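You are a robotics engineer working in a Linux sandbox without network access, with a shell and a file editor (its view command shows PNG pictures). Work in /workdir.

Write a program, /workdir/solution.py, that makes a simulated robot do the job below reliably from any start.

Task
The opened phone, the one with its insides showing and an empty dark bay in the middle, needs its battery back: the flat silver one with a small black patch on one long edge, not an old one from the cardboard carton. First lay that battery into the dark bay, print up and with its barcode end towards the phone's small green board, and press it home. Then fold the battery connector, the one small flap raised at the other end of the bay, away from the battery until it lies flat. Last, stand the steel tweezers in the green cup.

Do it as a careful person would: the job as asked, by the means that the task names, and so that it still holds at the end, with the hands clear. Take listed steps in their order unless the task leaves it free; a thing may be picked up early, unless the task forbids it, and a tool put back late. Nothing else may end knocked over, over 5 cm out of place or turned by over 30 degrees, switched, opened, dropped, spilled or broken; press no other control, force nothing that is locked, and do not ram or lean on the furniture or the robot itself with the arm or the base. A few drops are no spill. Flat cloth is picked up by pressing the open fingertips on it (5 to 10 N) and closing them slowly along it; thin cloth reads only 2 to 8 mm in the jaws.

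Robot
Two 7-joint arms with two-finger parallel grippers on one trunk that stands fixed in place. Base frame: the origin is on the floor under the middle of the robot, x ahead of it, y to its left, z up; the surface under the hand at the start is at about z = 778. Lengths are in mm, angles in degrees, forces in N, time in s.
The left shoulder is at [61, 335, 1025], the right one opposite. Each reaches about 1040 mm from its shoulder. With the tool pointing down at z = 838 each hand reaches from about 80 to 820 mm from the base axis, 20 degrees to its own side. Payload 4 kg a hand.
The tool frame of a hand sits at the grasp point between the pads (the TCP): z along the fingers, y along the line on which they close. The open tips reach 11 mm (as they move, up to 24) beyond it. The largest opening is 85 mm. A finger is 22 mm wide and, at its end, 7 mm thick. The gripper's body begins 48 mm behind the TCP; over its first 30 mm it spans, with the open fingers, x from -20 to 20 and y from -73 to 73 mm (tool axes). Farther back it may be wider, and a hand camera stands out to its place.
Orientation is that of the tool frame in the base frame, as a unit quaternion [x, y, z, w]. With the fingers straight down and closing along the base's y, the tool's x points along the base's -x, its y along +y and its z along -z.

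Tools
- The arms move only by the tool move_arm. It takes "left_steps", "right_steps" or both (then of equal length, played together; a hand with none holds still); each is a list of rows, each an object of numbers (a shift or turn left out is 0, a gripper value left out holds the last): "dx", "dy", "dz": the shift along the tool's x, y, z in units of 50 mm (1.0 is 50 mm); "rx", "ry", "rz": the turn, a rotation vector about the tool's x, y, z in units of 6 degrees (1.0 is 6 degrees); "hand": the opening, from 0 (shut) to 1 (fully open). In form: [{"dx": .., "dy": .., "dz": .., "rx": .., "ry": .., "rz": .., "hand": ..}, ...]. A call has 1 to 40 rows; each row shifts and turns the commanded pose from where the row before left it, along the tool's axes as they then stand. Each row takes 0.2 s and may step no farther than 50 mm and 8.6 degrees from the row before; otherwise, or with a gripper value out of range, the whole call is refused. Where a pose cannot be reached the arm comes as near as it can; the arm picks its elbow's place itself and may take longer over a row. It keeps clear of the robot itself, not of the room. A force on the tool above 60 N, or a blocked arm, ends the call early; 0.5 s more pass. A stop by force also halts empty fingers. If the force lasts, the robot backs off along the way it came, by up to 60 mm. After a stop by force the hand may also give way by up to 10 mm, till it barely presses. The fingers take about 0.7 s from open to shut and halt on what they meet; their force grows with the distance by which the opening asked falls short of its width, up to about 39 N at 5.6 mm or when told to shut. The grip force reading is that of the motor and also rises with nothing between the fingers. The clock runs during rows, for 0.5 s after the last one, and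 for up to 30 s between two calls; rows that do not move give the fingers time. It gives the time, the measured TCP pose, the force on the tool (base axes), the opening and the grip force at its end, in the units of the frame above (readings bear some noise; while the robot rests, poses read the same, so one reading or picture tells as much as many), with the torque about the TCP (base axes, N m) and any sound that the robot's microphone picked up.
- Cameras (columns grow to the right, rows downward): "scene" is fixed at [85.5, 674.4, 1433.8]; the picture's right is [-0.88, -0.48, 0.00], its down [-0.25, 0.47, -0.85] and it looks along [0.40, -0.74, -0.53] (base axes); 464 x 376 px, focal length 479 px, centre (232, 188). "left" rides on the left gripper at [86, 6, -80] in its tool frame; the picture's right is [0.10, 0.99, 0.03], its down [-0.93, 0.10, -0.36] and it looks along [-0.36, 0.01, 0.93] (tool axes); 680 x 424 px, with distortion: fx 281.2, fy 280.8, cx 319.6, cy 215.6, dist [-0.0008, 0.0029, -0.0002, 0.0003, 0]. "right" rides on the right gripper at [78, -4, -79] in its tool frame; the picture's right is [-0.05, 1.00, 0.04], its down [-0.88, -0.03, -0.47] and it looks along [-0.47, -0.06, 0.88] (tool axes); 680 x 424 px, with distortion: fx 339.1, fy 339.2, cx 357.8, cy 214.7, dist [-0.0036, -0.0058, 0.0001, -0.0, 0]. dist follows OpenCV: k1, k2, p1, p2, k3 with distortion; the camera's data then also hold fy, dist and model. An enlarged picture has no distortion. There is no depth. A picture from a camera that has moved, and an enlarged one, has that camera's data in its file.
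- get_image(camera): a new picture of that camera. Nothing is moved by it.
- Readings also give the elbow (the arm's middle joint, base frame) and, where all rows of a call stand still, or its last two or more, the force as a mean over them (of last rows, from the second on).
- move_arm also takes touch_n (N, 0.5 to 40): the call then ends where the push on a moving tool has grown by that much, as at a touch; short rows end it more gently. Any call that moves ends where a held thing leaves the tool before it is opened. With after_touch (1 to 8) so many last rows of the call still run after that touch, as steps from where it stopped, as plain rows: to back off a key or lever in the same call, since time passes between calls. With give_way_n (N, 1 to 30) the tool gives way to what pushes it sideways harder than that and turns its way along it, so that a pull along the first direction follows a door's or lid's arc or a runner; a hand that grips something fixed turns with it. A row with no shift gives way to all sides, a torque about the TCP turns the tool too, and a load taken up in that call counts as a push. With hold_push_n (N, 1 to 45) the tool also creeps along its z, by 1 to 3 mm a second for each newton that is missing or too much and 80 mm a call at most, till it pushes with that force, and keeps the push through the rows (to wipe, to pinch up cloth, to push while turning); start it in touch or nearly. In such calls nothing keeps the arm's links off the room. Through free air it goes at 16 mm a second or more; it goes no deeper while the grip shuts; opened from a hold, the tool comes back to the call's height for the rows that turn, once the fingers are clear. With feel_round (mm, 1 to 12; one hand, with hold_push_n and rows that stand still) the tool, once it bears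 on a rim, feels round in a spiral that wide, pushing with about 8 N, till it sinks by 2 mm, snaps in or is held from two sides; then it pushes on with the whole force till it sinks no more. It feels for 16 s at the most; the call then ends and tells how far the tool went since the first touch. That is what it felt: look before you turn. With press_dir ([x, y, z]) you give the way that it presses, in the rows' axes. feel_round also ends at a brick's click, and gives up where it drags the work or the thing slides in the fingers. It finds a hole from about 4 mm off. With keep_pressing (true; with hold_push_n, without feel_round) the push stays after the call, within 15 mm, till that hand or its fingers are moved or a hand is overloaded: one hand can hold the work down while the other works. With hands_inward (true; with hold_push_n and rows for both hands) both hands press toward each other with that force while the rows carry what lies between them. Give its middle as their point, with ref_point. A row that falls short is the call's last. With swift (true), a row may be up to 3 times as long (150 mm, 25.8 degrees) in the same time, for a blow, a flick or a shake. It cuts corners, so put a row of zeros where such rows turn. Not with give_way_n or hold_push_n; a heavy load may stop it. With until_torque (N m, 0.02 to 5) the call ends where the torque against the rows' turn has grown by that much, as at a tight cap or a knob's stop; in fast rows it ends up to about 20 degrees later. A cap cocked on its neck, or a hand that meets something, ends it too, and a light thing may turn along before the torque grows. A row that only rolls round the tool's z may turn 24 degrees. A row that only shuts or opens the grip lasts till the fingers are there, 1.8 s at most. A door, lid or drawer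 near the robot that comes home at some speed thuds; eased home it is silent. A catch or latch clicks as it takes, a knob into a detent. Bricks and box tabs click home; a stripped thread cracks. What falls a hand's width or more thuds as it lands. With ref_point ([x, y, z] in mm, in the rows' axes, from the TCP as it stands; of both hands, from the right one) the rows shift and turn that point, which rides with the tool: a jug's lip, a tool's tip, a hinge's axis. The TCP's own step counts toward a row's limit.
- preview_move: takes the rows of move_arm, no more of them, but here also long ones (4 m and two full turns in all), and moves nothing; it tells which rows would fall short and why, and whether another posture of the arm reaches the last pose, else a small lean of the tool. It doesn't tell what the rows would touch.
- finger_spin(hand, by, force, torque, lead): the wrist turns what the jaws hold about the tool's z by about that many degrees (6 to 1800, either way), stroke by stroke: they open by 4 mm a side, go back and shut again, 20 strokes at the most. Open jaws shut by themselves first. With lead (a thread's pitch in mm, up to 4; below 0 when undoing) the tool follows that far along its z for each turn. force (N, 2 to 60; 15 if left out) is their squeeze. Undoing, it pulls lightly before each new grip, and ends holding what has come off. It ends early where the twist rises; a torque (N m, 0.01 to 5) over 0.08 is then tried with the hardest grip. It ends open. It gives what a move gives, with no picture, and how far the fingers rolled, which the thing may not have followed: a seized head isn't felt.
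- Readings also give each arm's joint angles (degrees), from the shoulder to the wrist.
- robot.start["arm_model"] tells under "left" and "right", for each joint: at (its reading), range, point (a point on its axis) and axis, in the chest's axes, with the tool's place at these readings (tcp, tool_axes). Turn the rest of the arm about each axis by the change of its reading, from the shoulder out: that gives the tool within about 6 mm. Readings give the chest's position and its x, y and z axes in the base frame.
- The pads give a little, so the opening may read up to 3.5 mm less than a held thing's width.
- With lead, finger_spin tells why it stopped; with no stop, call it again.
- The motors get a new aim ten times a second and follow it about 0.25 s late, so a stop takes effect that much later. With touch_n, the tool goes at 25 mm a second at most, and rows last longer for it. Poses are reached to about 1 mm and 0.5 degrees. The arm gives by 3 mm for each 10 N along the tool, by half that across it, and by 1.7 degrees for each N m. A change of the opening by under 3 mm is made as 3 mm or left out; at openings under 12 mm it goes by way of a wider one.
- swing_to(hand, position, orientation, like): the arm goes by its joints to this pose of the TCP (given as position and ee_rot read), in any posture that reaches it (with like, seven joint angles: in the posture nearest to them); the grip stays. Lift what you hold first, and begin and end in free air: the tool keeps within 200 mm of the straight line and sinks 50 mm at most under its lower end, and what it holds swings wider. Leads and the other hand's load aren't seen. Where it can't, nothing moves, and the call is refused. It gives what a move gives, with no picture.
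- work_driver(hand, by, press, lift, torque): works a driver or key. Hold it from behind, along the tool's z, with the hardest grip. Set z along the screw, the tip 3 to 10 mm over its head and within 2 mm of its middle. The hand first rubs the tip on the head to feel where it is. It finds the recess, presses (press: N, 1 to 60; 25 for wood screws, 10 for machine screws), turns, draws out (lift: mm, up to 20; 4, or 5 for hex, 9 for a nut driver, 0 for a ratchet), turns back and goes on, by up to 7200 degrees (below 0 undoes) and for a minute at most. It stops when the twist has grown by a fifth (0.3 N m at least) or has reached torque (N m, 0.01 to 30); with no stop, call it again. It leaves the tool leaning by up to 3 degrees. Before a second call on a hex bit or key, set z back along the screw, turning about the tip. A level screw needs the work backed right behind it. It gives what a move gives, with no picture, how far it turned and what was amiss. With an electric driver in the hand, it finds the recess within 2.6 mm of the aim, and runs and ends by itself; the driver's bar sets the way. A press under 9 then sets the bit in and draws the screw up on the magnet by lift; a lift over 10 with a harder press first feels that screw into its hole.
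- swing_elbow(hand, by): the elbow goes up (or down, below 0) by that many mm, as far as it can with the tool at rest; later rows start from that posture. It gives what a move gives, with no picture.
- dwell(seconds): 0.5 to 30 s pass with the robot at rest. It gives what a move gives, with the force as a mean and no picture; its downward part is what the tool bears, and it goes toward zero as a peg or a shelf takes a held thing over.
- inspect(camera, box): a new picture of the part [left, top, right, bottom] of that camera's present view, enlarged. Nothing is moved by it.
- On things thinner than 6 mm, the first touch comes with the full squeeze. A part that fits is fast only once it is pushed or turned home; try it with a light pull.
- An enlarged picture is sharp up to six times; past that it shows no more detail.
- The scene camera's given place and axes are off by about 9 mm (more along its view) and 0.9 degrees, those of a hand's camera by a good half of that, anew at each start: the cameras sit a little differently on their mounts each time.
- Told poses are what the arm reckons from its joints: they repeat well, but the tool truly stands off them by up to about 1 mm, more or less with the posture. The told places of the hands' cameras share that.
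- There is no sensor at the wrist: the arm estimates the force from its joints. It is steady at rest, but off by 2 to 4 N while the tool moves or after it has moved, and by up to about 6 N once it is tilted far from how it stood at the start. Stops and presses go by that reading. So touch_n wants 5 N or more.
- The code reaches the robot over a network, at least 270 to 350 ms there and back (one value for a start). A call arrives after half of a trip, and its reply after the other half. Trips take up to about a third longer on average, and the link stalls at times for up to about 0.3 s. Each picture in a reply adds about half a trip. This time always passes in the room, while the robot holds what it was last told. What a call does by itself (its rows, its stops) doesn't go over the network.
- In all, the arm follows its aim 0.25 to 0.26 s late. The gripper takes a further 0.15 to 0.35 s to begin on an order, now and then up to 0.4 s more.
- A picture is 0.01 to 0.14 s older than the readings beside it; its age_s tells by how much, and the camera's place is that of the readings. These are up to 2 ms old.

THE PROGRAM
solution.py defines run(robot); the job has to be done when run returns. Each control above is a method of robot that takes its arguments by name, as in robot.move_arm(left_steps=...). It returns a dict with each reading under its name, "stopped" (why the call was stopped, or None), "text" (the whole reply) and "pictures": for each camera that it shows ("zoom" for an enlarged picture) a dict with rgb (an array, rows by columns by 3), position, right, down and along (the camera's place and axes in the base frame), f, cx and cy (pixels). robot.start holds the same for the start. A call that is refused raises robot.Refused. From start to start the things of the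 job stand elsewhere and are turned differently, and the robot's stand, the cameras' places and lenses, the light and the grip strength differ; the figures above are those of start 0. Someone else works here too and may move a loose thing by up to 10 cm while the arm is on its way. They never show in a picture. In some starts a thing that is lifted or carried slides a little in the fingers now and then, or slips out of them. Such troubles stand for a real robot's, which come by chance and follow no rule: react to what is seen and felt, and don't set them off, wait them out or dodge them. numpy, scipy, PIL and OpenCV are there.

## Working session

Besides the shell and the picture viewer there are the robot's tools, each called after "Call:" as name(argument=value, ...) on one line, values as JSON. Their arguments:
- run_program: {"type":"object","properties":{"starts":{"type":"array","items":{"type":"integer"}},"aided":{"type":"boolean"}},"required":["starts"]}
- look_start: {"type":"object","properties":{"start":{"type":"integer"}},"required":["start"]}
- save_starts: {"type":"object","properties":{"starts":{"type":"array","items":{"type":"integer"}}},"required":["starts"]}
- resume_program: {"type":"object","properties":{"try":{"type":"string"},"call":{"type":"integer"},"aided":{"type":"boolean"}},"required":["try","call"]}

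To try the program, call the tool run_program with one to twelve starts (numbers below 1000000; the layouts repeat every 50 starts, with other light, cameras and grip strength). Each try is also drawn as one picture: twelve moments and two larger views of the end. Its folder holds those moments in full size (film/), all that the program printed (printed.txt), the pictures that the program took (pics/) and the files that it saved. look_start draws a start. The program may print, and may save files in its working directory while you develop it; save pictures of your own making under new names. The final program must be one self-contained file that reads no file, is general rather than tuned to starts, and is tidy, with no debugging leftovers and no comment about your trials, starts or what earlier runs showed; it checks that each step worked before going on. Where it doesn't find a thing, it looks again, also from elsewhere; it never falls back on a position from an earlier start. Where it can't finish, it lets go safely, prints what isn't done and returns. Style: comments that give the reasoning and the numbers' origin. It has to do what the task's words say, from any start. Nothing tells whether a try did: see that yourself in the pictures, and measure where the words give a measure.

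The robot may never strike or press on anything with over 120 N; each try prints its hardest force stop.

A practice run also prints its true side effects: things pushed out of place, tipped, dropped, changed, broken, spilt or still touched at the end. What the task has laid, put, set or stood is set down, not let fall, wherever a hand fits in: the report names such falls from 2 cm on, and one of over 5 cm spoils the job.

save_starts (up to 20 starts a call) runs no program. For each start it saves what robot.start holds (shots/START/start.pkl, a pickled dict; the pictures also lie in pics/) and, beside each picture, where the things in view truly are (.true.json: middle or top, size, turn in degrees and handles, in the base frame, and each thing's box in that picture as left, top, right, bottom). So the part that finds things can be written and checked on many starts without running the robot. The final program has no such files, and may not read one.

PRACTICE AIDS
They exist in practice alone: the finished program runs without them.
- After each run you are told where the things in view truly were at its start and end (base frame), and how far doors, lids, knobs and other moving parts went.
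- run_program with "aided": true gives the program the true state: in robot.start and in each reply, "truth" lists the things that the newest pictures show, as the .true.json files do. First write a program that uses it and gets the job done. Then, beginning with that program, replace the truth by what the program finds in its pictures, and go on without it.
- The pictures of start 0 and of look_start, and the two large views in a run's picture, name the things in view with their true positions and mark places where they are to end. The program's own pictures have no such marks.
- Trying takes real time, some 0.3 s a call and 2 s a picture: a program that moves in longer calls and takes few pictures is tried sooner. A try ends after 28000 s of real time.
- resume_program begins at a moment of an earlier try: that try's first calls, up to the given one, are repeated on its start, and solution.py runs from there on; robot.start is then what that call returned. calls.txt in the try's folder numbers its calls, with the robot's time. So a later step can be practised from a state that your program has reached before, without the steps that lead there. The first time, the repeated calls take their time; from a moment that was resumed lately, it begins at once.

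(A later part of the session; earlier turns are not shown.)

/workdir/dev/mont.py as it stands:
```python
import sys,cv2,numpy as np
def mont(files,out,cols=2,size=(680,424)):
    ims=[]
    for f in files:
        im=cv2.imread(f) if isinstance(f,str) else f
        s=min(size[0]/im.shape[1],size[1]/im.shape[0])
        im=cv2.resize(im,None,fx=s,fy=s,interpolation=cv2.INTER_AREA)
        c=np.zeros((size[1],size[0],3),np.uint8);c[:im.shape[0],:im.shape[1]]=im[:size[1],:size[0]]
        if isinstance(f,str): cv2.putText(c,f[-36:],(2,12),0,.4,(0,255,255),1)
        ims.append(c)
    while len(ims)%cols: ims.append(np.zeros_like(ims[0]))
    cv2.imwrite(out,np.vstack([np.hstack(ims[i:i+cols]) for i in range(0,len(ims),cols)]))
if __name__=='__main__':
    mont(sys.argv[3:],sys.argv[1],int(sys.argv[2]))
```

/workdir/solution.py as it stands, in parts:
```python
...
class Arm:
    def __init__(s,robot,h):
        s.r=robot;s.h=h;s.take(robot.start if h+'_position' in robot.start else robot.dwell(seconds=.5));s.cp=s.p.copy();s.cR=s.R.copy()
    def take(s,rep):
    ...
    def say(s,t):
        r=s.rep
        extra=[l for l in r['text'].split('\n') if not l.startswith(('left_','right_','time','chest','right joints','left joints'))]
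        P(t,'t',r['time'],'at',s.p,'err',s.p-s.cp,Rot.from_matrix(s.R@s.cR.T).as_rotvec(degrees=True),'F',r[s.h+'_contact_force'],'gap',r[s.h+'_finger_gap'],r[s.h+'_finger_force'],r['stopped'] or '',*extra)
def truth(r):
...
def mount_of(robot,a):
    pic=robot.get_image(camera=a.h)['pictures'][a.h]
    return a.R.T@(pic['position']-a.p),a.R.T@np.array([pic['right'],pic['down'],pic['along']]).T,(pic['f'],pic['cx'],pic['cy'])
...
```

View /workdir/v/a.png

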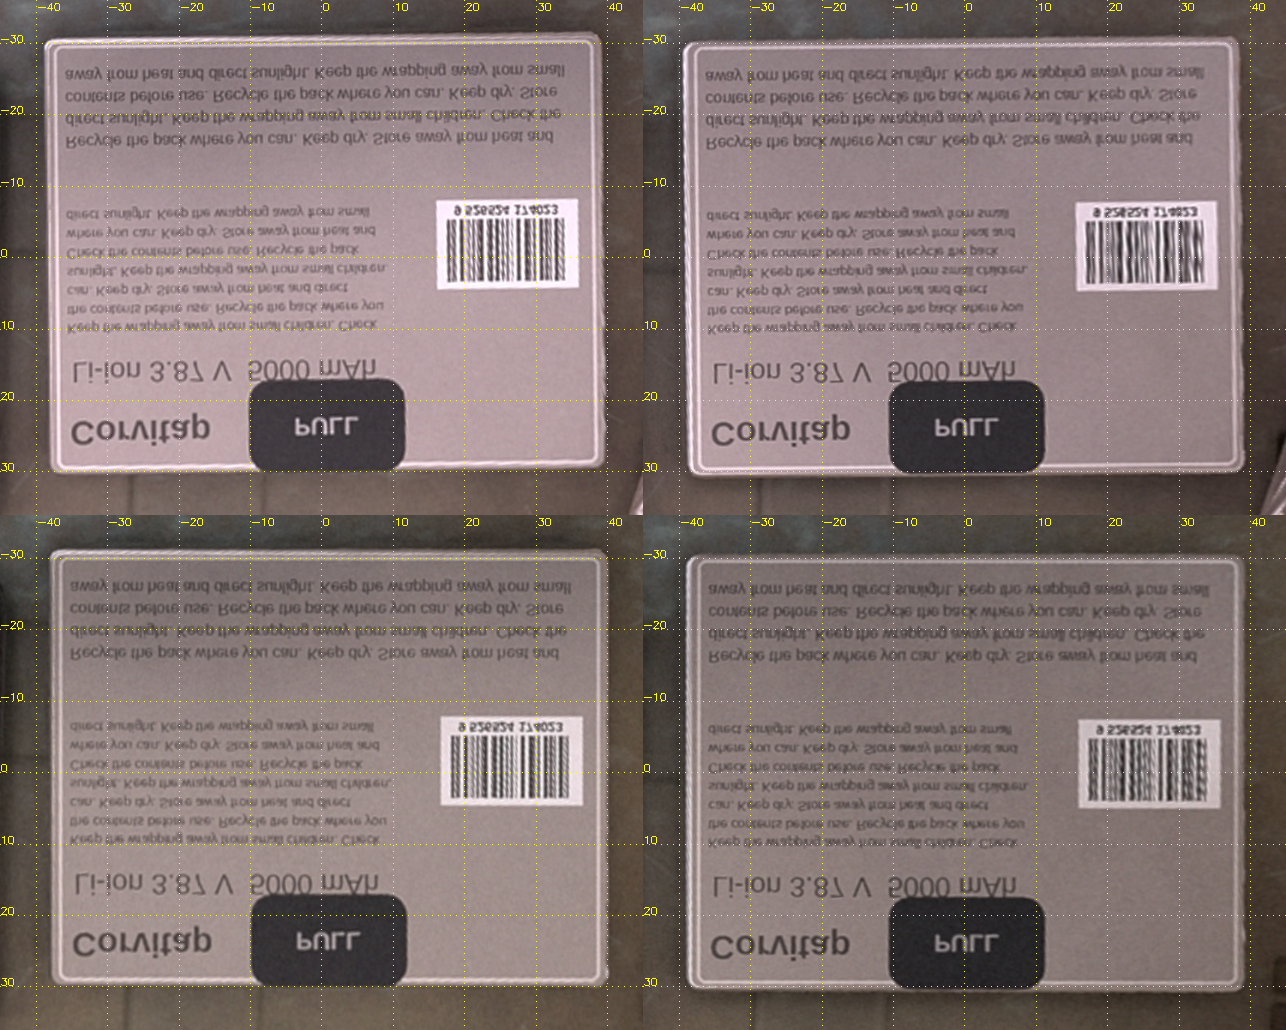

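View /workdir/v/b.png

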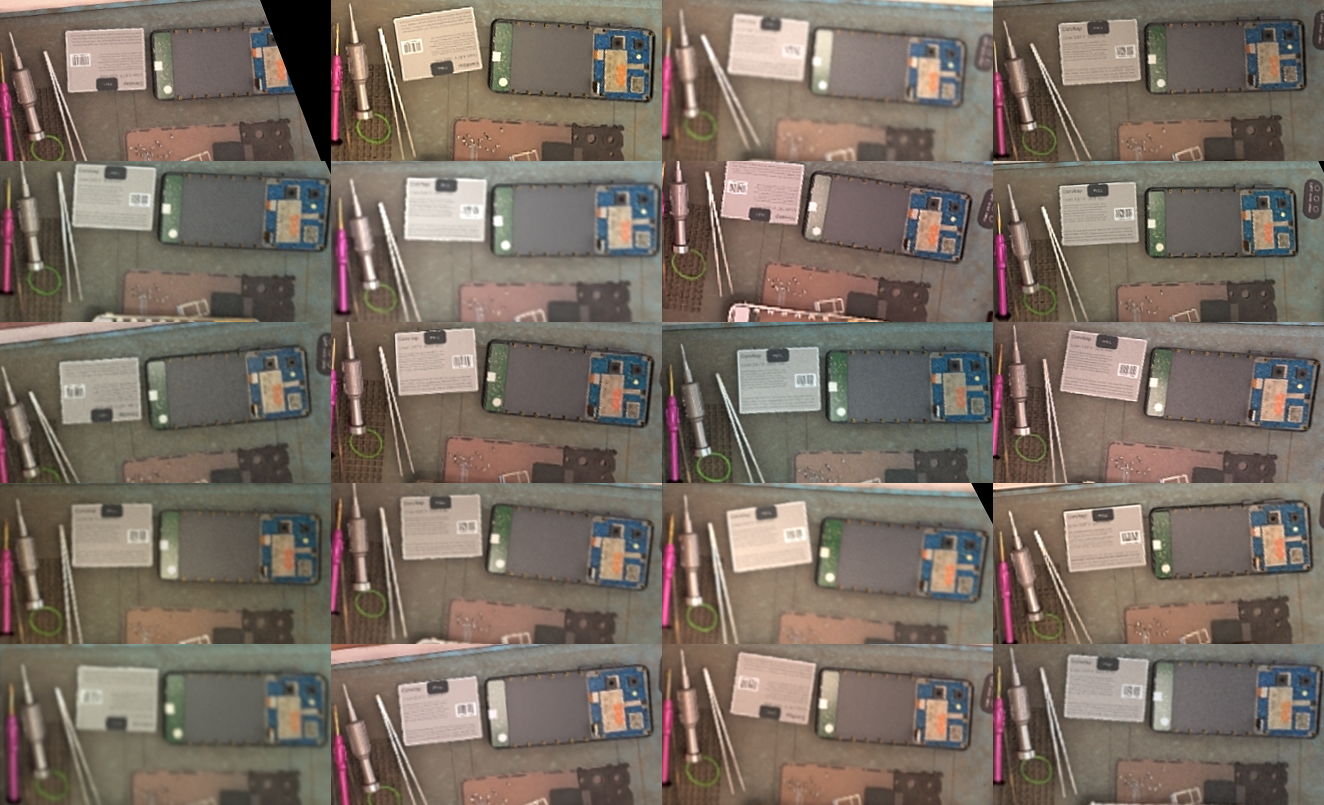

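```bash
cd /workdir
cat > dev/p1.py <<'E'
import cv2
import numpy as np
from scipy import ndimage
from scipy.optimize import least_squares
from scipy.spatial.transform import Rotation

UP = np.array([0.0, 0.0, 1.0])
MAX_GAP = 85.0

BOSSES = np.array([[x, y, 0.0] for y in (-32.9, 32.9) for x in np.arange(-35.0, 36.0, 14.0)])
BAY_MIDDLE = np.array([-0.85, 0.0, 0.0])
RIM_HEIGHT = 5.5
BATTERY_HALF = np.array([39.2, 30.7])
BATTERY_LINE = np.array([37.6, 29.45])
BATTERY_THICK = 4.4
BARCODE = (15.7, 35.4, -7.6, 4.7)
PATCH = (-10.8, 10.8, 17.5, 30.3)

MAT_COLOUR = (105, 105, 95)
PHONE_SKETCH = [((-106, 63, -41, 41), MAT_COLOUR), ((-101, 59, -36, 36), (55, 55, 55)),
                ((-41, 39, -32, 32), (88, 85, 88)), ((41, 57, -33, 33), (70, 110, 65)),
                ((-98, -42, -32, 32), (60, 95, 130)), ((-74, -52, -14, 28), (185, 165, 145))]
BATTERY_SKETCH = [((-44, 44, -36, 36), MAT_COLOUR), ((-39, 39, -31, 31), (175, 172, 165)),
                  (BARCODE, (200, 198, 192)), (PATCH, (55, 55, 55))]


class GiveUp(Exception):
    """The job cannot be carried on."""


def turn(vector):
    return Rotation.from_rotvec(vector, degrees=True).as_matrix()


def turn_vector(matrix):
    return Rotation.from_matrix(matrix).as_rotvec(degrees=True)


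def wrap(angle, middle=0.0):
    return (angle - middle + 180.0) % 360.0 - 180.0 + middle


def bearing(vector):
    return np.degrees(np.arctan2(vector[1], vector[0]))


def length(vector):
    return np.linalg.norm(vector, axis=-1)


class Frame:
    """A place and three axes (the columns of a matrix)."""

    def __init__(self, place, axes=np.eye(3)):
        self.place = np.array(place, float)
        self.axes = axes

    @classmethod
    def level(cls, place, yaw):
        return cls(place, turn(UP * yaw))

    def __call__(self, points):
        return np.asarray(points, float) @ self.axes.T + self.place

    def __mul__(self, other):
        return Frame(self(other.place), self.axes @ other.axes)

    def inverse(self):
        return Frame(-self.place @ self.axes, self.axes.T)

    def local(self, points):
        return (np.asarray(points, float) - self.place) @ self.axes

    def moved(self, shift):
        return Frame(self.place + shift, self.axes)

    def nudged(self, step):
        return self * Frame(step[:3], turn(step[3:]))

    @property
    def yaw(self):
        return bearing(self.axes[:, 0])

    @property
    def tilt(self):
        return np.degrees(np.arccos(min(1.0, abs(self.axes[2, 2]))))


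class View:
    def __init__(self, picture, mount_error):
        self.rgb = np.ascontiguousarray(picture["rgb"], np.float32)
        axes = np.array([picture["right"], picture["down"], picture["along"]]).T
        self.told = Frame(picture["position"], Rotation.from_matrix(axes).as_matrix())
        self.camera = self.told.nudged(mount_error)
        self.focal = np.array([picture["f"], picture.get("fy", picture["f"])])
        self.centre = np.array([picture["cx"], picture["cy"]])

    def pixels(self, points, camera=None):
        seen = (camera or self.camera).local(points)
        return self.centre + self.focal * seen[..., :2] / np.maximum(seen[..., 2:], 1.0)

    def on_plane(self, pixels, plane):
        camera = plane.inverse() * self.camera
        flat = (np.asarray(pixels, float) - self.centre) / self.focal
        rays = flat @ camera.axes[:, :2].T + camera.axes[:, 2]
        return camera.place - rays * camera.place[2] / rays[..., 2:]

    def shows(self, points):
        pixels = self.pixels(points)
        return np.all((pixels > 1) & (pixels < np.array(self.rgb.shape[1::-1]) - 2), axis=-1)

    def colours(self, points):
        pixels = self.pixels(points).astype(np.float32)
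        return cv2.remap(self.rgb, pixels[..., 0], pixels[..., 1], cv2.INTER_CUBIC,
                         borderMode=cv2.BORDER_REPLICATE).clip(0, 255)


def plane_grid(box, step):
    x, y = np.meshgrid(np.arange(box[0], box[1] + step / 2, step), np.arange(box[2], box[3] + step / 2, step))
    return np.stack([x, y, np.zeros_like(x)], axis=-1)


def shades(rgb):
    r, g, b = np.moveaxis(np.log(rgb + 20.0), -1, 0)
    return np.stack([(r + g + b) / 3, 1.5 * (r - b), 1.5 * (g - (r + b) / 2)], axis=-1).astype(np.float32)


def peak_offset(before, at, after):
    return 0.5 * (before - after) / np.minimum(before - 2 * at + after, -1e-9)


def match_sketch(view, sketch, around, radius, count=3):
    step = 1.5
    cells = plane_grid(sketch[0][0], step)
    drawing = np.zeros(cells.shape, np.float32)
    for (x0, x1, y0, y1), colour in sketch:
        drawing[(cells[..., 0] >= x0) & (cells[..., 0] < x1 + step / 2)
                & (cells[..., 1] >= y0) & (cells[..., 1] < y1 + step / 2)] = colour
    drawing = shades(cv2.GaussianBlur(drawing, (0, 0), 1.0))
    grid = plane_grid((-radius, radius, -radius, radius), step)
    found = []
    for yaw in range(0, 360, 5):
        plane = Frame.level(around, yaw)
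        top = shades(cv2.GaussianBlur(view.colours(plane(grid)), (0, 0), 0.7))
        score = cv2.matchTemplate(top, drawing, cv2.TM_CCOEFF_NORMED)
        places = plane(grid[:score.shape[0], :score.shape[1]] - cells[0, 0])
        score[~view.shows(places)] = 0
        best = np.unravel_index(score.argmax(), score.shape)
        found.append((score[best], Frame.level(places[best], yaw)))
    kept = []
    for score, frame in sorted(found, key=lambda item: -item[0]):
        if all(length(frame.place - other.place) > 20 or abs(wrap(frame.yaw - other.yaw)) > 30 for _, other in kept):
            kept.append((score, frame))
    return kept[:count]


def find_bosses(view, guess):
    step = 0.2
    grid = guess(plane_grid((-55, 55, -50, 50), step))
    brass = view.colours(grid) @ np.float32([0.5, 0.5, -0.7])
    radius = length(plane_grid((-2, 2, -2, 2), step))
    ring = ndimage.gaussian_filter(((radius > 0.8) & (radius < 1.5)).astype(np.float32), 1.2)
    score = cv2.matchTemplate(np.pad(brass, len(ring) // 2, mode="edge"), ring, cv2.TM_CCOEFF_NORMED)
    peaks = (score == ndimage.maximum_filter(score, 15)) & (score > 0.55) & view.shows(grid)
    i, j = np.array(np.nonzero(peaks[1:-1, 1:-1])) + 1
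    rings = guess.local(grid[i, j])
    rings[:, 0] += step * peak_offset(score[i, j - 1], score[i, j], score[i, j + 1])
    rings[:, 1] += step * peak_offset(score[i - 1, j], score[i, j], score[i + 1, j])
    best, best_votes = None, 0
    for yaw in np.arange(-6, 6.1, 1.0):
        shifts = rings[:, None] - BOSSES @ turn(UP * yaw).T
        for shift in shifts[length(shifts) < 13]:
            misses = length(shifts - shift)
            votes = np.maximum(0, 1 - (misses.min(0) / 2.5) ** 2).sum()
            if votes > best_votes:
                best, best_votes = misses, votes
    if best_votes < 4.5:
        return None
    hit = best.min(0) < 2.5
    return BOSSES[hit], view.pixels(guess(rings[best.argmin(0)[hit]]))


def fit_phone(view, guess, least=9):
    found = find_bosses(view, guess)
    if found is None or len(found[0]) < least:
        return None
    bosses, pixels = found
    fit = least_squares(lambda x: (view.pixels(Frame.level(x[:3], x[3])(bosses)) - pixels).ravel(),
                        [*guess.place, guess.yaw], loss="soft_l1", f_scale=0.5)
    return Frame.level(fit.x[:3], fit.x[3]) if np.median(abs(fit.fun)) < 2.0 else None


def box_edges(box, spacing, margin):
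    x0, x1, y0, y1 = box
    xs = np.linspace(x0 + margin, x1 - margin, max(2, round((x1 - x0) / spacing)))
    ys = np.linspace(y0 + margin, y1 - margin, max(2, round((y1 - y0) / spacing)))
    return np.array([[[x, y, 0], [0, side, 0]] for y, side in ((y0, -1), (y1, 1)) for x in xs]
                    + [[[x, y, 0], [side, 0, 0]] for x, side in ((x0, -1), (x1, 1)) for y in ys], float)


def battery_border(half):
    edges = box_edges((-half[0], half[0], -half[1], half[1]), 4.0, 4.0)
    return edges[(abs(edges[:, 0, 0]) > PATCH[1] + 3) | (edges[:, 0, 1] < 0)]


def trace_edges(view, frame, edges, kind, span):
    step = 0.05
    points, normals = edges[:, 0], edges[:, 1]
    offsets = np.arange(-span - 1, span + 1 + step / 2, step)
    across = points[:, None] + offsets[:, None] * normals[:, None]
    sideways = np.cross(normals, UP)[:, None]
    profile = np.mean([view.colours(frame(across + s * sideways)).mean(-1) for s in np.linspace(-1.5, 1.5, 11)], 0)
    profile /= profile.max(1, keepdims=True) + 10
    if kind == "line":
        response = -ndimage.gaussian_filter1d(profile, 0.22 / step, order=2, truncate=6) * (0.22 / step) ** 2
    else:
        response = ndimage.gaussian_filter1d(profile, 0.3 / step, order=1) * (0.3 / step)
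        response *= 1 if kind == "dark inside" else -1
    rows, best = np.arange(len(points)), np.where(abs(offsets) <= span, response, -1).argmax(1)
    seen = frame(points + offsets[best, None] * normals)
    good = (response[rows, best] > 0.015) & (abs(offsets[best]) < span - step) & view.shows(seen)
    return edges[good], view.pixels(seen[good])


def fit_battery(view, guess, slack=(1.0, 1.0), visible=None):
    patch = box_edges(PATCH, 3.0, 4.5)
    patch = (patch[patch[:, 1, 1] <= 0], "dark inside")
    label = (box_edges(BARCODE, 4.0, 2.5), "light inside")
    outline = (battery_border(BATTERY_HALF), "light inside")
    line = (battery_border(BATTERY_LINE), "line")
    weights = np.array([0, 0, 1 / slack[0], 1 / slack[1], 1 / slack[1], 0])
    step = np.zeros(6)
    for parts, span, noise in (((outline, patch), 5.0, 0.6), ((outline, patch), 2.0, 0.3),
                               ((line, patch, label), 0.9, 0.1), ((line, patch, label), 0.6, 0.08)):
        frame = guess.nudged(step)
        parts = [(edges if visible is None else edges[visible(frame(edges[:, 0]))], kind) for edges, kind in parts]
        traced = [trace_edges(view, frame, edges, kind, span) for edges, kind in parts]
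        edges, pixels = (np.concatenate(column) for column in zip(*traced))
        if len(edges) < 20:
            return None

        def misses(x):
            off = np.sum((view.on_plane(pixels, guess.nudged(x)) - edges[:, 0]) * edges[:, 1], axis=1)
            return np.concatenate([off / noise, x * weights])

        fit = least_squares(misses, step, loss="cauchy" if span < 5 else "soft_l1")
        step = fit.x
    share = np.sum(abs(fit.fun[:-6]) * noise < 0.25) / sum(len(edges) for edges, _ in parts)
    fit_battery.info = (share, edges, fit.fun[:-6] * noise)
    return guess.nudged(step) if share > 0.55 else None


def tip_reach(gap):
    return np.sqrt(57.15 ** 2 - (gap / 2 - 6.5) ** 2) - 32.5


FINGERS_DOWN = np.diag([1.0, -1.0, -1.0])


def pointing_down(place, heading):
    return Frame(place, turn(UP * heading) @ FINGERS_DOWN)


class Hand:
    def __init__(self, robot, side):
        self.robot, self.side = robot, side
        self.mid_heading = 65.0 if side == "right" else -15.0
        self.mount_error = np.zeros(6)
        self.read(robot.dwell(seconds=0.5))
        self.aim = self.pose
        self.lens = None

    def read(self, reply):
        self.pose = Frame(reply[self.side + "_position"], Rotation.from_quat(reply[self.side + "_ee_rot"]).as_matrix())
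        self.force = np.array(reply[self.side + "_contact_force"])
        self.gap = reply[self.side + "_finger_gap"]
        self.stopped = reply["stopped"]
        self.text = reply["text"]

    def lean_and_heading(self, frame):
        along = frame.axes[:, 2]
        axis = np.cross(-UP, along)
        lean = axis / max(length(axis), 1e-9) * np.degrees(np.arctan2(length(axis), -along[2]))
        return np.append(lean, wrap(bearing(turn(-lean) @ frame.axes[:, 0]), self.mid_heading))

    def path(self, start, goal, pace, turn_pace=7.0):
        a, b = self.lean_and_heading(start), self.lean_and_heading(goal)
        if abs(wrap(b[3] - a[3])) < 20:
            b[3] = wrap(b[3], a[3])
        turning = length(b[:3] - a[:3]) + abs(b[3] - a[3])
        count = int(max(1, np.ceil(length(goal.place - start.place) / pace), np.ceil(turning / turn_pace)))
        frames = []
        for part in np.arange(1, count + 1) / count:
            now = a + part * (b - a)
            frames.append(Frame(start.place + part * (goal.place - start.place),
                                turn(now[:3]) @ turn(UP * now[3]) @ FINGERS_DOWN))
        return frames

    def rows(self, frames):
        rows = []
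        for before, after in zip([self.aim] + frames, frames):
            step = before.inverse() * after
            values = np.concatenate([step.place / 50.0, turn_vector(step.axes) / 6.0])
            rows.append(dict(zip(("dx", "dy", "dz", "rx", "ry", "rz"), map(float, values))))
        return rows

    def send(self, rows, **options):
        self.read(self.robot.move_arm(**{self.side + "_steps": rows}, **options))

    def move(self, *goals, pace=40.0, gap=None, **options):
        frames = []
        for goal in goals:
            frames += self.path(frames[-1] if frames else self.aim, goal, pace)
        frames.append(frames[-1])
        for first in range(0, len(frames), 40):
            part = frames[first:first + 40]
            rows = self.rows(part)
            if gap is not None:
                rows[0]["hand"] = gap / MAX_GAP
            start = self.aim
            self.send(rows, **options)
            self.aim = part[-1]
            if self.stopped and "touch_n" in options and len(goals) == 1:
                way = (self.aim.place - start.place) / max(length(self.aim.place - start.place), 1e-9)
                self.aim = Frame(start.place + way * ((self.pose.place - start.place) @ way), self.aim.axes)
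                return False
            if self.stopped or length(self.pose.place - self.aim.place) > 4:
                self.aim = self.pose
                return False
        return True

    def grip(self, gap):
        self.send([{"hand": gap / MAX_GAP}, {"dz": 0.0}])

    def touch(self, distance, force=6.0, pace=1.5):
        return not self.move(self.aim * Frame([0, 0, distance]), pace=pace, touch_n=force)

    def look(self, points=None):
        if points is None or self.lens is None:
            self.lens = View(self.robot.get_image(camera=self.side)["pictures"][self.side], self.mount_error)
            self.mount = self.pose.inverse() * self.lens.told
            if points is None:
                return self.lens
        size = np.array(self.lens.rgb.shape[1::-1])
        pixels = self.lens.pixels(points, (self.pose * self.mount).nudged(self.mount_error)).clip(0, size)
        half = size / 2 * np.clip(max(np.ptp(pixels, axis=0) / size), 1 / 6, 1)
        middle = np.clip((pixels.min(0) + pixels.max(0)) / 2, half, size - half)
        box = [int(round(v)) for v in (*(middle - half), *(middle + half))]
        return View(self.robot.inspect(camera=self.side, box=box)["pictures"]["zoom"], self.mount_error)


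def corners(half_x, half_y):
    return np.array([[x, y, 0.0] for x in (-half_x, half_x) for y in (-half_y, half_y)])


def calibrate(hand, phone):
    sights = []
    for shift, heading in (([0, -70, 150], 180), ([0, 0, 80], 180), ([0, 0, 80], 0), ([0, -80, 80], 90), ([0, 0, 50], 90)):
        hand.move(pointing_down(phone.place + shift, heading))
        view = hand.look(phone(corners(50, 48)))
        found = find_bosses(view, phone)
        if found is not None and len(found[0]) >= 8:
            sights.append((view, *found))

    def misses(x):
        frame = Frame.level(x[6:9], x[9])
        wobble = x[10:].reshape(-1, 6)
        off = [(view.pixels(frame(bosses), view.told.nudged(x[:6] + w)) - pixels).ravel() / 0.2
               for (view, bosses, pixels), w in zip(sights, wobble)]
        return np.concatenate(off + [(wobble / np.repeat([0.25, 0.04], 3)).ravel(), x[:6] / np.repeat([3.0, 0.5], 3)])

    fit = least_squares(misses, np.concatenate([np.zeros(6), phone.place, [phone.yaw], np.zeros(6 * len(sights))]), loss="soft_l1")
    calibrate.info = (len(sights), fit.x[:6], abs(fit.x[10:].reshape(-1, 6)).max(0), np.median(abs(fit.fun)))
    hand.mount_error = fit.x[:6]
    return Frame.level(fit.x[6:9], fit.x[9])
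E
cat > dev/debug.py <<'E'


# ---------------------------------------------------------------- development only
import pickle as _pk, time as _time, functools as _ft
np.set_printoptions(precision=2, suppress=True, linewidth=200)
_LOG = open('log.txt', 'w')
def P(*a):
    print(' '.join(' '.join(str(x) if not isinstance(x, (float, np.floating)) else '%.2f' % x for x in a).split()).replace('[ ', '[').replace(' ]', ']'), file=_LOG, flush=True)
Frame.__repr__ = lambda s: '<%.2f %.2f %.2f y%.2f t%.2f>' % (*s.place, s.yaw, s.tilt)
TRUTH = {}
class Spy:
    def __init__(s, r):
        s._r = r; s.n = 0; s.start = r.start; s.Refused = r.Refused
        for t in r.start.get('truth', []): TRUTH[t['name']] = t
    def __getattr__(s, name):
        f = getattr(s._r, name)
        def call(**k):
            r = f(**k); s.n += 1; s.last = r
            for t in r.get('truth', []): TRUTH[t['name']] = t
            if name in ('move_arm', 'swing_to', 'swing_elbow'):
                h = 'left' if 'left_steps' in k or k.get('hand') == 'left' else 'right'
                extra = [l[:130] for l in r['text'].split('\n') if not l.startswith(('left_', 'right_', 'time', 'chest', 'right joints', 'left joints'))]
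                extra = [l.replace('the force on the tool changed by as much as was asked; the commanded pose now lies on the row', 'TOUCH') for l in extra]
                P('  #%d' % s.n, h[0], 't%.0f' % r['time'], r[h + '_position'], 'F', r[h + '_contact_force'], 'g', r[h + '_finger_gap'], r[h + '_finger_force'], 'j', np.round(r[h + '_joint angles']).astype(int), *extra)
            return r
        return call
_look = Hand.look
def _saved_look(self, *a, **k):
    v = _look(self, *a, **k); v.n = self.robot.n
    pic = list(self.robot.last['pictures'].values())[0]
    _pk.dump(dict(pic=pic, err=self.mount_error.copy(), pose=(self.pose.place, self.pose.axes), gap=self.gap, truth=self.robot.last.get('truth')), open('view%03d.pkl' % v.n, 'wb'))
    return v
Hand.look = _saved_look
View.__repr__ = lambda s: 'view%d' % getattr(s, 'n', -1)
def _traced(f):
    @_ft.wraps(f)
    def g(*a, **k):
        t = _time.process_time(); r = f(*a, **k)
        P(f.__name__, *[x for x in a if isinstance(x, (View, Frame))], '->', r, '(%.1fs)' % (_time.process_time() - t))
        return r
    return g
for _n in ('match_sketch', 'fit_phone', 'fit_battery', 'calibrate', 'find_tweezers', 'fit_tweezers', 'find_cup', 'fit_cup', 'flap_angle'):
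    if _n in globals(): globals()[_n] = _traced(globals()[_n])
_run = run
def run(robot):
    _run(Spy(robot))
E
cat > dev/e2.py <<'E'

def run(robot):
    left=Hand(robot,'left');h=Hand(robot,'right')
    left.move(Frame([330,480,1180],left.aim.axes))
    h.move(pointing_down([430,40,1040],180))
    v=h.look()
    c=match_sketch(v,PHONE_SKETCH,[450,70,790],300)
    phone=c[0][1]
    h.move(pointing_down(phone.place+[0,-70,150],180))
    v=h.look(phone(corners(110,70)))
    phone=match_sketch(v,PHONE_SKETCH,phone.place,150)[0][1]
    phone=fit_phone(v,phone)
    phone=calibrate(h,phone);P(*calibrate.info)
    h.move(pointing_down(phone.place+UP*(tip_reach(61)+12),phone.yaw+180),gap=61)
    h.touch(25)
    rim=h.pose.place[2];dz=rim-tip_reach(h.gap)-phone.place[2];P('rim tcp',rim,'dz',dz)
    h.mount_error[:3]+=h.mount.axes.T@[0,0,-dz];phone=phone.moved(UP*dz)
    h.move(h.aim.moved(UP*30),pointing_down(phone([80,0,130]),phone.yaw+180),gap=85)
    v=h.look()
    zb=phone.place[2]-RIM_HEIGHT+BATTERY_THICK
    bat=match_sketch(v,BATTERY_SKETCH,[*phone([80,0,0])[:2],zb],200)[0][1]
    h.move(pointing_down(bat.place+UP*60,bat.yaw+180))
    bat=fit_battery(h.look(bat(corners(48,40))),bat);P(fit_battery.info[0])
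    h.move(pointing_down(bat.place+UP*(tip_reach(45)+5),bat.yaw+180),gap=45)
    h.touch(12);top=h.pose.place[2]-tip_reach(h.gap);P('battery top',top,'below rim',phone.place[2]-top)
    h.move(h.aim.moved(UP*3))
    h.grip(74)
    bat=fit_battery(h.look(bat(corners(43,35))),bat);P(fit_battery.info[0])
    h.move(pointing_down([*bat.place[:2],top+tip_reach(61)-2.7],bat.yaw+180))
    h.grip(50);P('depth',top+tip_reach(h.gap)-h.pose.place[2])
    bat=fit_battery(h.look(bat(corners(43,35))),bat);P(fit_battery.info[0])
    held=h.pose.inverse()*bat;P('held',held)
    h.move(h.aim.moved(UP*18),pace=6)
    goal=phone*Frame(BAY_MIDDLE+UP*(BATTERY_THICK+12))
    h.move(Frame(h.aim.place,(goal*held.inverse()).axes),goal*held.inverse(),pace=15)
    for up in (12,1.5,1.5,1.5):
        v=h.look(phone(corners(45,38)))
        phone=fit_phone(v,phone,5) or phone
        bat=fit_battery(v,h.pose*held) or h.pose*held;held=h.pose.inverse()*bat;P(fit_battery.info[0],'held',held,'rel',phone.inverse()*bat)
        goal=phone*Frame(BAY_MIDDLE+UP*(BATTERY_THICK+1.5))
        h.move(goal*bat.inverse()*h.aim,pace=4)
    h.touch(10,pace=.7);P('below rim',rim-h.pose.place[2])
    v=h.look(phone(corners(45,38)))
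    phone=fit_phone(v,phone,5) or phone
    bat=fit_battery(v,h.pose*held) or h.pose*held;P(fit_battery.info[0],'rel',phone.inverse()*bat)
    h.grip(70)
    h.move(h.aim.moved(UP*30),pace=10)
    v=h.look(phone(corners(55,38)))
    phone=fit_phone(v,phone,5) or phone
    bat=fit_battery(v,bat,(3,3));P(fit_battery.info[0],'rel',phone.inverse()*bat)
    P(TRUTH.get('phone battery'))
    h.move(pointing_down(phone(BAY_MIDDLE)+UP*(tip_reach(0)+8),phone.yaw+180),gap=0,pace=6)
    h.touch(14);P('top',h.pose.place[2]-tip_reach(0)-phone.place[2])
    for f in (10,20,30,45):
        h.send([{'dz':0.}]*8,hold_push_n=f);P('top',h.pose.place[2]-tip_reach(0)-phone.place[2])
    h.aim=h.pose
    h.move(h.aim.moved(UP*30),gap=85,pace=10)
    v=h.look(phone(corners(55,38)))
    phone=fit_phone(v,phone,5) or phone
    bat=fit_battery(v,bat,(3,3));P(fit_battery.info[0],'rel',phone.inverse()*bat)
    P(TRUTH.get('phone battery'));P('mount',list(h.mount_error))
E
cat dev/p1.py dev/e2.py dev/debug.py > solution.py
```

```text
(no output)
```

Call:
run_program(starts=[16,4], aided=true)

```text
start 16: the program crashed; ended at 71 s after 46 calls; force stops 0; side effects: none; picture: runs/006_start16/film.png
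truly, at the start (base frame, mm): opened phone middle [460.0, 141.0, 786.0], turned -91.0 degrees; battery connector middle [483.0, 160.0, 795.0], turned to 96.0 degrees (shut 0.0, open 100.0); steel tweezers middle [500.0, -23.0, 788.0], turned 18.0 degrees; green cup middle [913.0, -165.0, 815.0], turned 20.0 degrees; taped camera module middle [439.0, 343.0, 900.0], turned 1.0 degrees; soldering iron middle [396.0, -203.0, 854.0], turned -172.0 degrees; blue sticker middle [391.0, 345.0, 870.0], turned 1.0 degrees; lens sticker strip middle [487.0, 347.0, 864.0], turned 1.0 degrees; green display box middle [541.0, 414.0, 894.0], turned -88.0 degrees; carded battery middle [525.0, 490.0, 945.0], turned -65.0 degrees; phone volume key middle [423.0, 186.0, 788.0], slid to -0.0 (shut 0.0, open 1.0); pry card middle [438.0, 245.0, 784.0], turned -9.0 degrees; main board middle [461.0, 190.0, 788.0], turned -89.0 degrees; display connector middle [453.0, 167.0, 788.0], turned to -0.0 degrees (shut 0.0, open 100.0); soldering iron stand middle [431.0, -197.0, 821.0], turned -91.0 degrees; shield cover middle [407.0, -170.0, 781.0], turned -89.0 degrees
truly, at the end (base frame, mm): opened phone middle [461.0, 141.0, 786.0], turned -91.0 degrees; battery connector middle [483.0, 161.0, 795.0], turned to 96.0 degrees (shut 0.0, open 100.0); steel tweezers middle [500.0, -23.0, 788.0], turned 18.0 degrees; green cup middle [913.0, -165.0, 815.0], turned 20.0 degrees; display connector middle [453.0, 167.0, 788.0], turned to -0.0 degrees (shut 0.0, open 100.0); phone power key middle [423.0, 160.0, 788.0], slid to -0.0 (shut 0.0, open 1.0); main board middle [462.0, 190.0, 788.0], turned -89.0 degrees; phone volume key middle [424.0, 186.0, 788.0], slid to -0.0 (shut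 0.0, open 1.0); silicone repair mat middle [543.0, 75.0, 783.0], turned -89.0 degrees; tiny screw middle [547.0, 72.0, 786.0], turned -60.0 degrees; phone back cover middle [561.0, 109.0, 785.0], turned -90.0 degrees; sim tray middle [559.0, 98.0, 786.0], turned -74.0 degrees; tiny screw middle [551.0, 67.0, 786.0], turned -51.0 degrees; board cover middle [556.0, 155.0, 786.0], turned -90.0 degrees; phone battery middle [451.0, 14.0, 785.0], turned -92.0 degrees; pry card middle [438.0, 245.0, 784.0], turned -9.0 degrees
truly, parts that move: battery connector turns from 0 (shut) to 100 (open) degrees: 96 at the start, 96 to 96 on the way, 96 at the end; phone volume key slides from 0 (shut) to 1 (open) mm: -0 at the start, -0 to -0 on the way, -0 at the end; display connector turns from 0 (shut) to 100 (open) degrees: -0 at the start, -0 to -0 on the way, -0 at the end; steel tweezers leg turns from 0 (shut) to 5 (open) degrees: -0 at the start, -0 to -0 on the way, -0 at the end; grey screwdriver swivel cap turns from 0 (shut) to 360 (open) degrees: 0 at the start, 0 to 0 on the way, 0 at the end; phone power key slides from 0 (shut) to 1 (open) mm: -0 at the start, -0 to -0 on the way, -0 at the end; pink screwdriver swivel cap turns from 0 (shut) to 360 (open) degrees: 0.1 at the start, 0.1 to 0.1 on the way, 0.1 at the end
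Traceback (most recent call last):
  File "solution.py", line 482, in run
    _run(Spy(robot))
    ~~~~^^^^^^^^^^^^
  File "solution.py", line 425, in run
    bat=fit_battery(v,bat,(3,3));P(fit_battery.info[0],'rel',phone.inverse()*bat)
                                                             ~~~~~~~~~~~~~~~^~~~
  File "solution.py", line 66, in __mul__
    return Frame(self(other.place), self.axes @ other.axes)
                      ^^^^^^^^^^^
AttributeError: 'NoneType' object has no attribute 'place'

start 4: the program crashed; ended at 15 s after 7 calls; force stops 0; side effects: none; picture: runs/006_start4/film.png
truly, at the start (base frame, mm): opened phone middle [420.0, 60.0, 779.0], turned -93.0 degrees; battery connector middle [444.0, 79.0, 787.0], turned to 88.1 degrees (shut 0.0, open 100.0); steel tweezers middle [443.0, -110.0, 781.0], turned 8.0 degrees; green cup middle [862.0, -46.0, 808.0], turned 19.0 degrees; taped camera module middle [409.0, 263.0, 893.0], turned -1.0 degrees; soldering iron middle [341.0, -281.0, 847.0], turned -175.0 degrees; blue sticker middle [361.0, 267.0, 862.0], turned -1.0 degrees; lens sticker strip middle [457.0, 265.0, 857.0], turned -1.0 degrees; green display box middle [513.0, 329.0, 887.0], turned -91.0 degrees; carded battery middle [508.0, 403.0, 938.0], turned -141.0 degrees; flat black brush middle [451.0, -235.0, 787.0], turned 20.0 degrees; cleaning toothbrush middle [431.0, -197.0, 785.0], turned -3.0 degrees; pink precision screwdriver middle [440.0, -172.0, 783.0], turned 178.0 degrees; grey precision screwdriver middle [415.0, -152.0, 784.0], turned -172.0 degrees; old battery middle [430.0, -326.0, 802.0], turned -1.0 degrees; soldering iron stand middle [376.0, -277.0, 814.0], turned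 -93.0 degrees
truly, at the end (base frame, mm): opened phone middle [420.0, 60.0, 779.0], turned -93.0 degrees; battery connector middle [444.0, 79.0, 787.0], turned to 88.1 degrees (shut 0.0, open 100.0); steel tweezers middle [443.0, -110.0, 781.0], turned 8.0 degrees; green cup middle [862.0, -46.0, 808.0], turned 19.0 degrees; taped camera module middle [409.0, 263.0, 893.0], turned -1.0 degrees; lens sticker strip middle [457.0, 265.0, 857.0], turned -1.0 degrees; blue sticker middle [361.0, 267.0, 862.0], turned -1.0 degrees; green display box middle [513.0, 329.0, 887.0], turned -91.0 degrees; green display box middle [513.0, 329.0, 846.0], turned -91.0 degrees; screen protector pack middle [521.0, 221.0, 787.0], turned -90.0 degrees; pry card middle [403.0, 165.0, 777.0], turned -11.0 degrees; wooden-handled pry stick middle [546.0, 175.0, 780.0], turned -4.0 degrees; green display box middle [513.0, 330.0, 806.0], turned -91.0 degrees; flux pen middle [560.0, 175.0, 788.0], turned -3.0 degrees; main board middle [423.0, 109.0, 780.0], turned -91.0 degrees; carded battery middle [508.0, 403.0, 938.0], turned -141.0 degrees
truly, parts that move: battery connector turns from 0 (shut) to 100 (open) degrees: 88.1 at the start, 88.1 to 88.1 on the way, 88.1 at the end; grey screwdriver swivel cap turns from 0 (shut) to 360 (open) degrees: 0 at the start, 0 to 0 on the way, 0 at the end; display connector turns from 0 (shut) to 100 (open) degrees: -0 at the start, -0 to -0 on the way, -0 at the end; phone power key slides from 0 (shut) to 1 (open) mm: -0 at the start, -0 to -0 on the way, -0 at the end; phone volume key slides from 0 (shut) to 1 (open) mm: -0 at the start, -0 to -0 on the way, -0 at the end
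Traceback (most recent call last):
  File "solution.py", line 482, in run
    _run(Spy(robot))
    ~~~~^^^^^^^^^^^^
  File "solution.py", line 388, in run
    phone=calibrate(h,phone);P(*calibrate.info)
  File "solution.py", line 474, in g
    t = _time.process_time(); r = f(*a, **k)
                                  ~^^^^^^^^^
  File "solution.py", line 359, in calibrate
    hand.move(pointing_down(phone.place + shift, heading))
                            ^^^^^^^^^^^
AttributeError: 'NoneType' object has no attribute 'place'
```

```bash
cd /workdir; cat runs/006_start16/log.txt | sed 's/ j \[[^]]*\]//' | cut -c1-200| head -40;  cat runs/006_start4/log.txt; python3 dev/mont.py v/a.png 2 runs/006_start16/pics/0*_right.png runs/006_start4/pics/0*_zoom.png
```

```text
#3 l t7 [328.9, 480.8, 1180.5] F [0.5, 0.0, 1.4] g 85.10 0.00
#4 r t9 [429.6, 40.2, 1040.2] F [0.8, 0.5, 0.0] g 85.10 0.00
match_sketch view5 -> [(np.float32(0.47277734), <483.73 132.29 790.00 y-70.00 t0.00>), (np.float32(0.44767264), <462.50 129.00 790.00 y-90.00 t0.00>), (np.float32(0.4108401), <657.62 65.60 790.00 y150
#6 r t13 [483.5, 61.7, 939.4] F [2.1, 0.9, 1.2] g 85.10 0.20
match_sketch view7 -> [(np.float32(0.5459976), <461.73 128.29 790.00 y-90.00 t0.00>), (np.float32(0.48557168), <482.62 132.42 790.00 y-70.00 t0.00>), (np.float32(0.41324246), <438.88 134.78 790.00 y-1
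fit_phone view7 <461.73 128.29 790.00 y-90.00 t0.00> -> <460.23 126.01 792.91 y-90.63 t0.00> (0.1s)
#8 r t15 [459.8, 56.0, 943.3] F [1.1, -0.7, 0.3] g 85.10 0.00
#10 r t17 [459.7, 125.8, 873.1] F [0.9, 0.6, 1.0] g 85.10 0.00
#12 r t24 [460.0, 126.1, 873.7] F [2.0, 0.1, 0.0] g 85.10 0.10
#14 r t28 [459.9, 45.8, 873.2] F [1.8, 0.6, 0.9] g 85.10 0.00
#16 r t30 [459.3, 125.7, 843.0] F [0.6, 0.0, 0.8] g 85.10 0.00
calibrate <460.23 126.01 792.91 y-90.63 t0.00> -> <460.35 119.96 791.83 y-90.62 t0.00> (0.4s)
5 [-4.25 1.39 0.48 0.25 -0.46 -0.23] [0.13 0.23 0.15 0.04 0.01 0.01] 0.20
#18 r t32 [460.0, 119.8, 824.2] F [0.3, 0.3, 1.1] g 61.20 0.00
#19 r t36 [460.3, 119.2, 807.5] F [0.2, -0.6, 1.8] g 61.20 0.90 stopped in row 15 (right hand): TOUCH's li
rim tcp 807.50 dz -3.65
#20 r t37 [458.7, 39.2, 918.5] F [1.3, -0.7, 0.5] g 85.10 0.10
match_sketch view21 -> [(np.float32(0.8950379), <449.99 14.46 787.08 y-90.00 t0.00>), (np.float32(0.6265128), <313.65 15.54 787.08 y-155.00 t0.00>), (np.float32(0.5833116), <437.49 14.46 787.08 y90.00
#22 r t40 [449.7, 13.5, 846.8] F [1.3, -2.3, -1.6] g 85.10 0.10
fit_battery view23 <449.99 14.46 787.08 y-90.00 t0.00> -> <450.95 14.43 787.38 y-91.85 t0.08> (0.0s)
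0.95
#24 r t42 [450.5, 14.0, 814.7] F [-1.3, -0.7, -0.1] g 45.20 0.10
#25 r t44 [450.9, 14.2, 809.1] F [0.5, -0.9, 0.7] g 45.20 0.20 stopped in row 8 (right hand): TOUCH's lin
battery top 786.76 below rim 1.42
#26 r t46 [450.5, 14.3, 812.1] F [0.2, 0.3, 0.4] g 45.20 0.10
#27 r t47 [450.5, 14.3, 811.9] F [0.9, -0.3, 0.3] g 74.30 0.10
fit_battery view28 <450.95 14.43 787.38 y-91.85 t0.08> -> <450.88 14.37 787.04 y-91.82 t0.11> (0.0s)
0.95
#29 r t49 [451.0, 14.0, 803.3] F [0.9, -0.2, 0.7] g 74.30 0.10
#30 r t51 [451.0, 15.2, 808.2] F [-0.1, -0.1, 7.9] g 50.40 0.40
depth 0.07
fit_battery view31 <450.88 14.37 787.04 y-91.82 t0.11> -> <451.06 14.45 786.86 y-91.90 t0.08> (0.0s)
0.82
held <-0.78 0.06 21.34 y179.96 t0.05>
#32 r t53 [450.8, 13.9, 821.8] F [0.6, -0.8, -0.3] g 50.40 0.00
#33 r t56 [459.4, 121.2, 826.1] F [1.0, 0.8, -0.5] g 50.40 0.10
fit_phone view34 <460.35 119.96 788.18 y-90.62 t0.00> -> <460.49 120.05 788.37 y-90.61 t0.00> (0.0s)
fit_battery view34 <459.48 120.39 804.76 y-90.60 t0.15> -> None (0.0s)
0.82 held <-0.78 0.06 21.34 y179.96 t0.05> rel <-0.34 -1.01 16.39 y0.00 t0.15>
#35 r t58 [460.4, 121.1, 815.0] F [1.5, 0.3, 1.3] g 50.40 0.10
#3 l t7 [330.0, 480.9, 1180.0] F [-0.4, 0.3, -0.1] g 85.20 0.10 j [-96 27 -106 81 26 105 175]
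#4 r t9 [429.8, 40.1, 1039.3] F [-0.7, 0.2, 0.1] g 85.20 0.00 j [18 40 -57 66 33 89 112]
match_sketch view5 -> [(np.float32(0.43853793), <449.54 285.70 790.00 y100.00 t0.00>), (np.float32(0.41129678), <470.94 286.66 790.00 y80.00 t0.00>), (np.float32(0.40638077), <441.08 340.01 790.00 y-15.00 t0.00>)] (2.1s)
#6 r t14 [449.8, 215.1, 939.6] F [-0.3, -0.9, 2.0] g 85.70 0.40 j [44 63 -47 31 40 94 113]
match_sketch view7 -> [(np.float32(0.41952917), <493.91 282.66 790.00 y65.00 t0.00>), (np.float32(0.40751415), <539.13 288.52 790.00 y95.00 t0.00>), (np.float32(0.378489), <513.53 269.79 790.00 y45.00 t0.00>)] (0.5s)
fit_phone view7 <493.91 282.66 790.00 y65.00 t0.00> -> None (0.0s)
```

View /workdir/v/a.png

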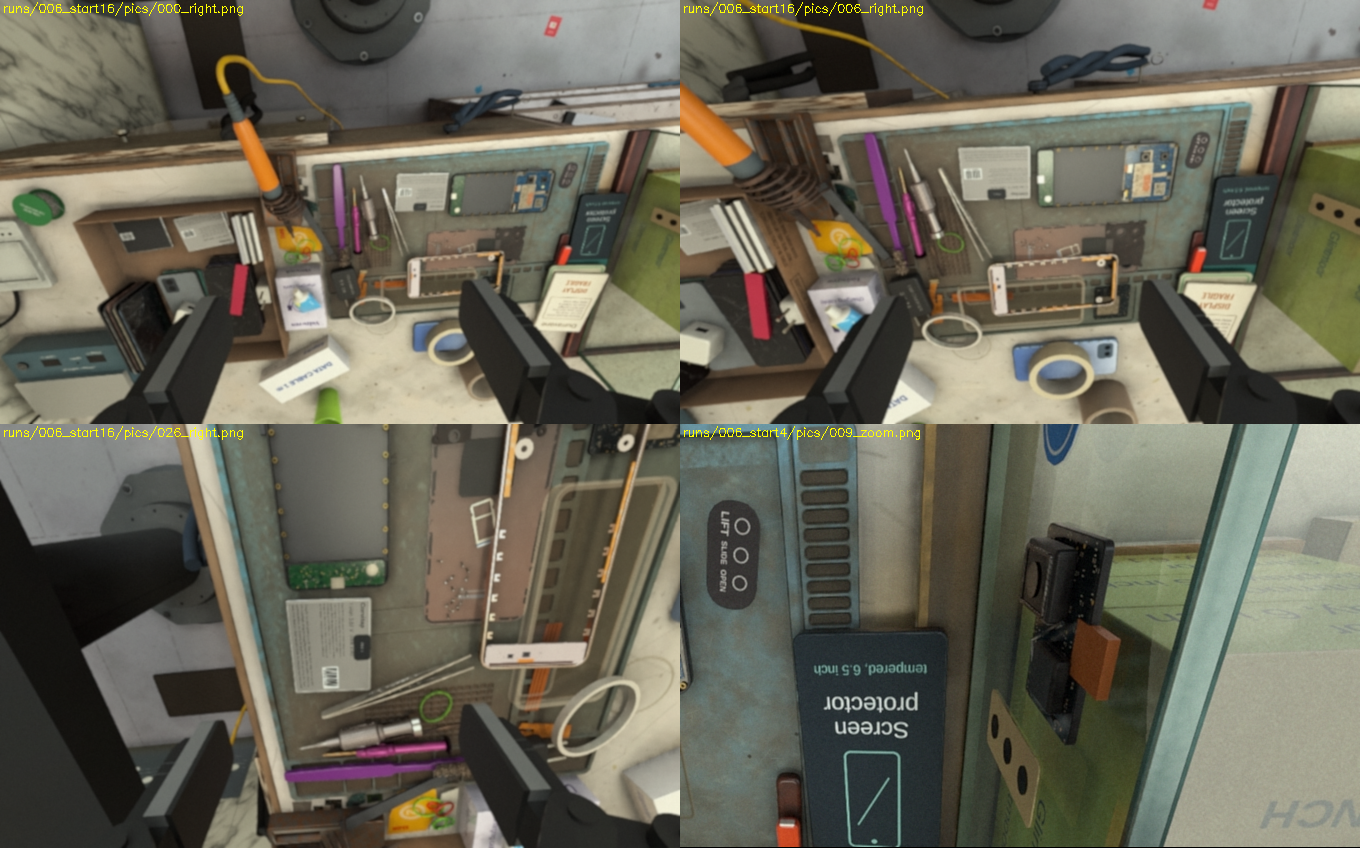

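```bash
cd /workdir; cat > dev/views.py <<'E'
import sys,pickle,cv2
sys.path.insert(0,'/workdir/dev')
from mont import mont
# views.py cols run:n,n,n run:n ...
ims=[]
for a in sys.argv[2:]:
    r,ns=a.split(':')
    for n in ns.split(','):
        im=pickle.load(open(f'/workdir/runs/{r}/view{int(n):03d}.pkl','rb'))['pic']['rgb'][...,::-1].copy()
        cv2.putText(im,f'{r}:{n}',(2,14),0,.5,(0,255,255));ims.append(im)
c=int(sys.argv[1])
mont(ims,'/workdir/v/a.png',c,(680,424) if c<3 else (510,318) if c==3 else (400,250))
E
cat > dev/e3.py <<'E'

def run(robot):
    left=Hand(robot,'left');h=Hand(robot,'right')
    h.move(pointing_down([620,-40,1000],180),gap=30)
    # left camera looks at the right fingertips from the side
    R=turn([-75,0,0])@pointing_down([0,0,0],270).axes
    left.mid_heading=330
    left.move(Frame([620,110,1100],R),Frame([620,40,930+20],R))
    for hd in (180,90):
        h.move(pointing_down([620,-40,1040],hd))
        left.look(h.pose([0,0,15])+np.array([[-30,0,-20],[30,0,20]]))
    h.look(h.pose(np.array([[0,-25,15],[0,25,15]])))
    h.grip(0)
    left.look(h.pose([0,0,15])+np.array([[-30,0,-20],[30,0,20]]))
    left.move(Frame([620,200,1080],R))
    h.move(pointing_down([620,-40,1000],180))
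    left.look(h.pose([0,0,-60])+np.array([[-150,0,-100],[150,0,100]]))
    h.move(pointing_down([620,-40,1000],90),gap=61)
    left.look(h.pose([0,0,-60])+np.array([[-150,0,-100],[150,0,100]]))
E
cat dev/p1.py dev/e3.py dev/debug.py > solution.py
```

```text
(no output)
```

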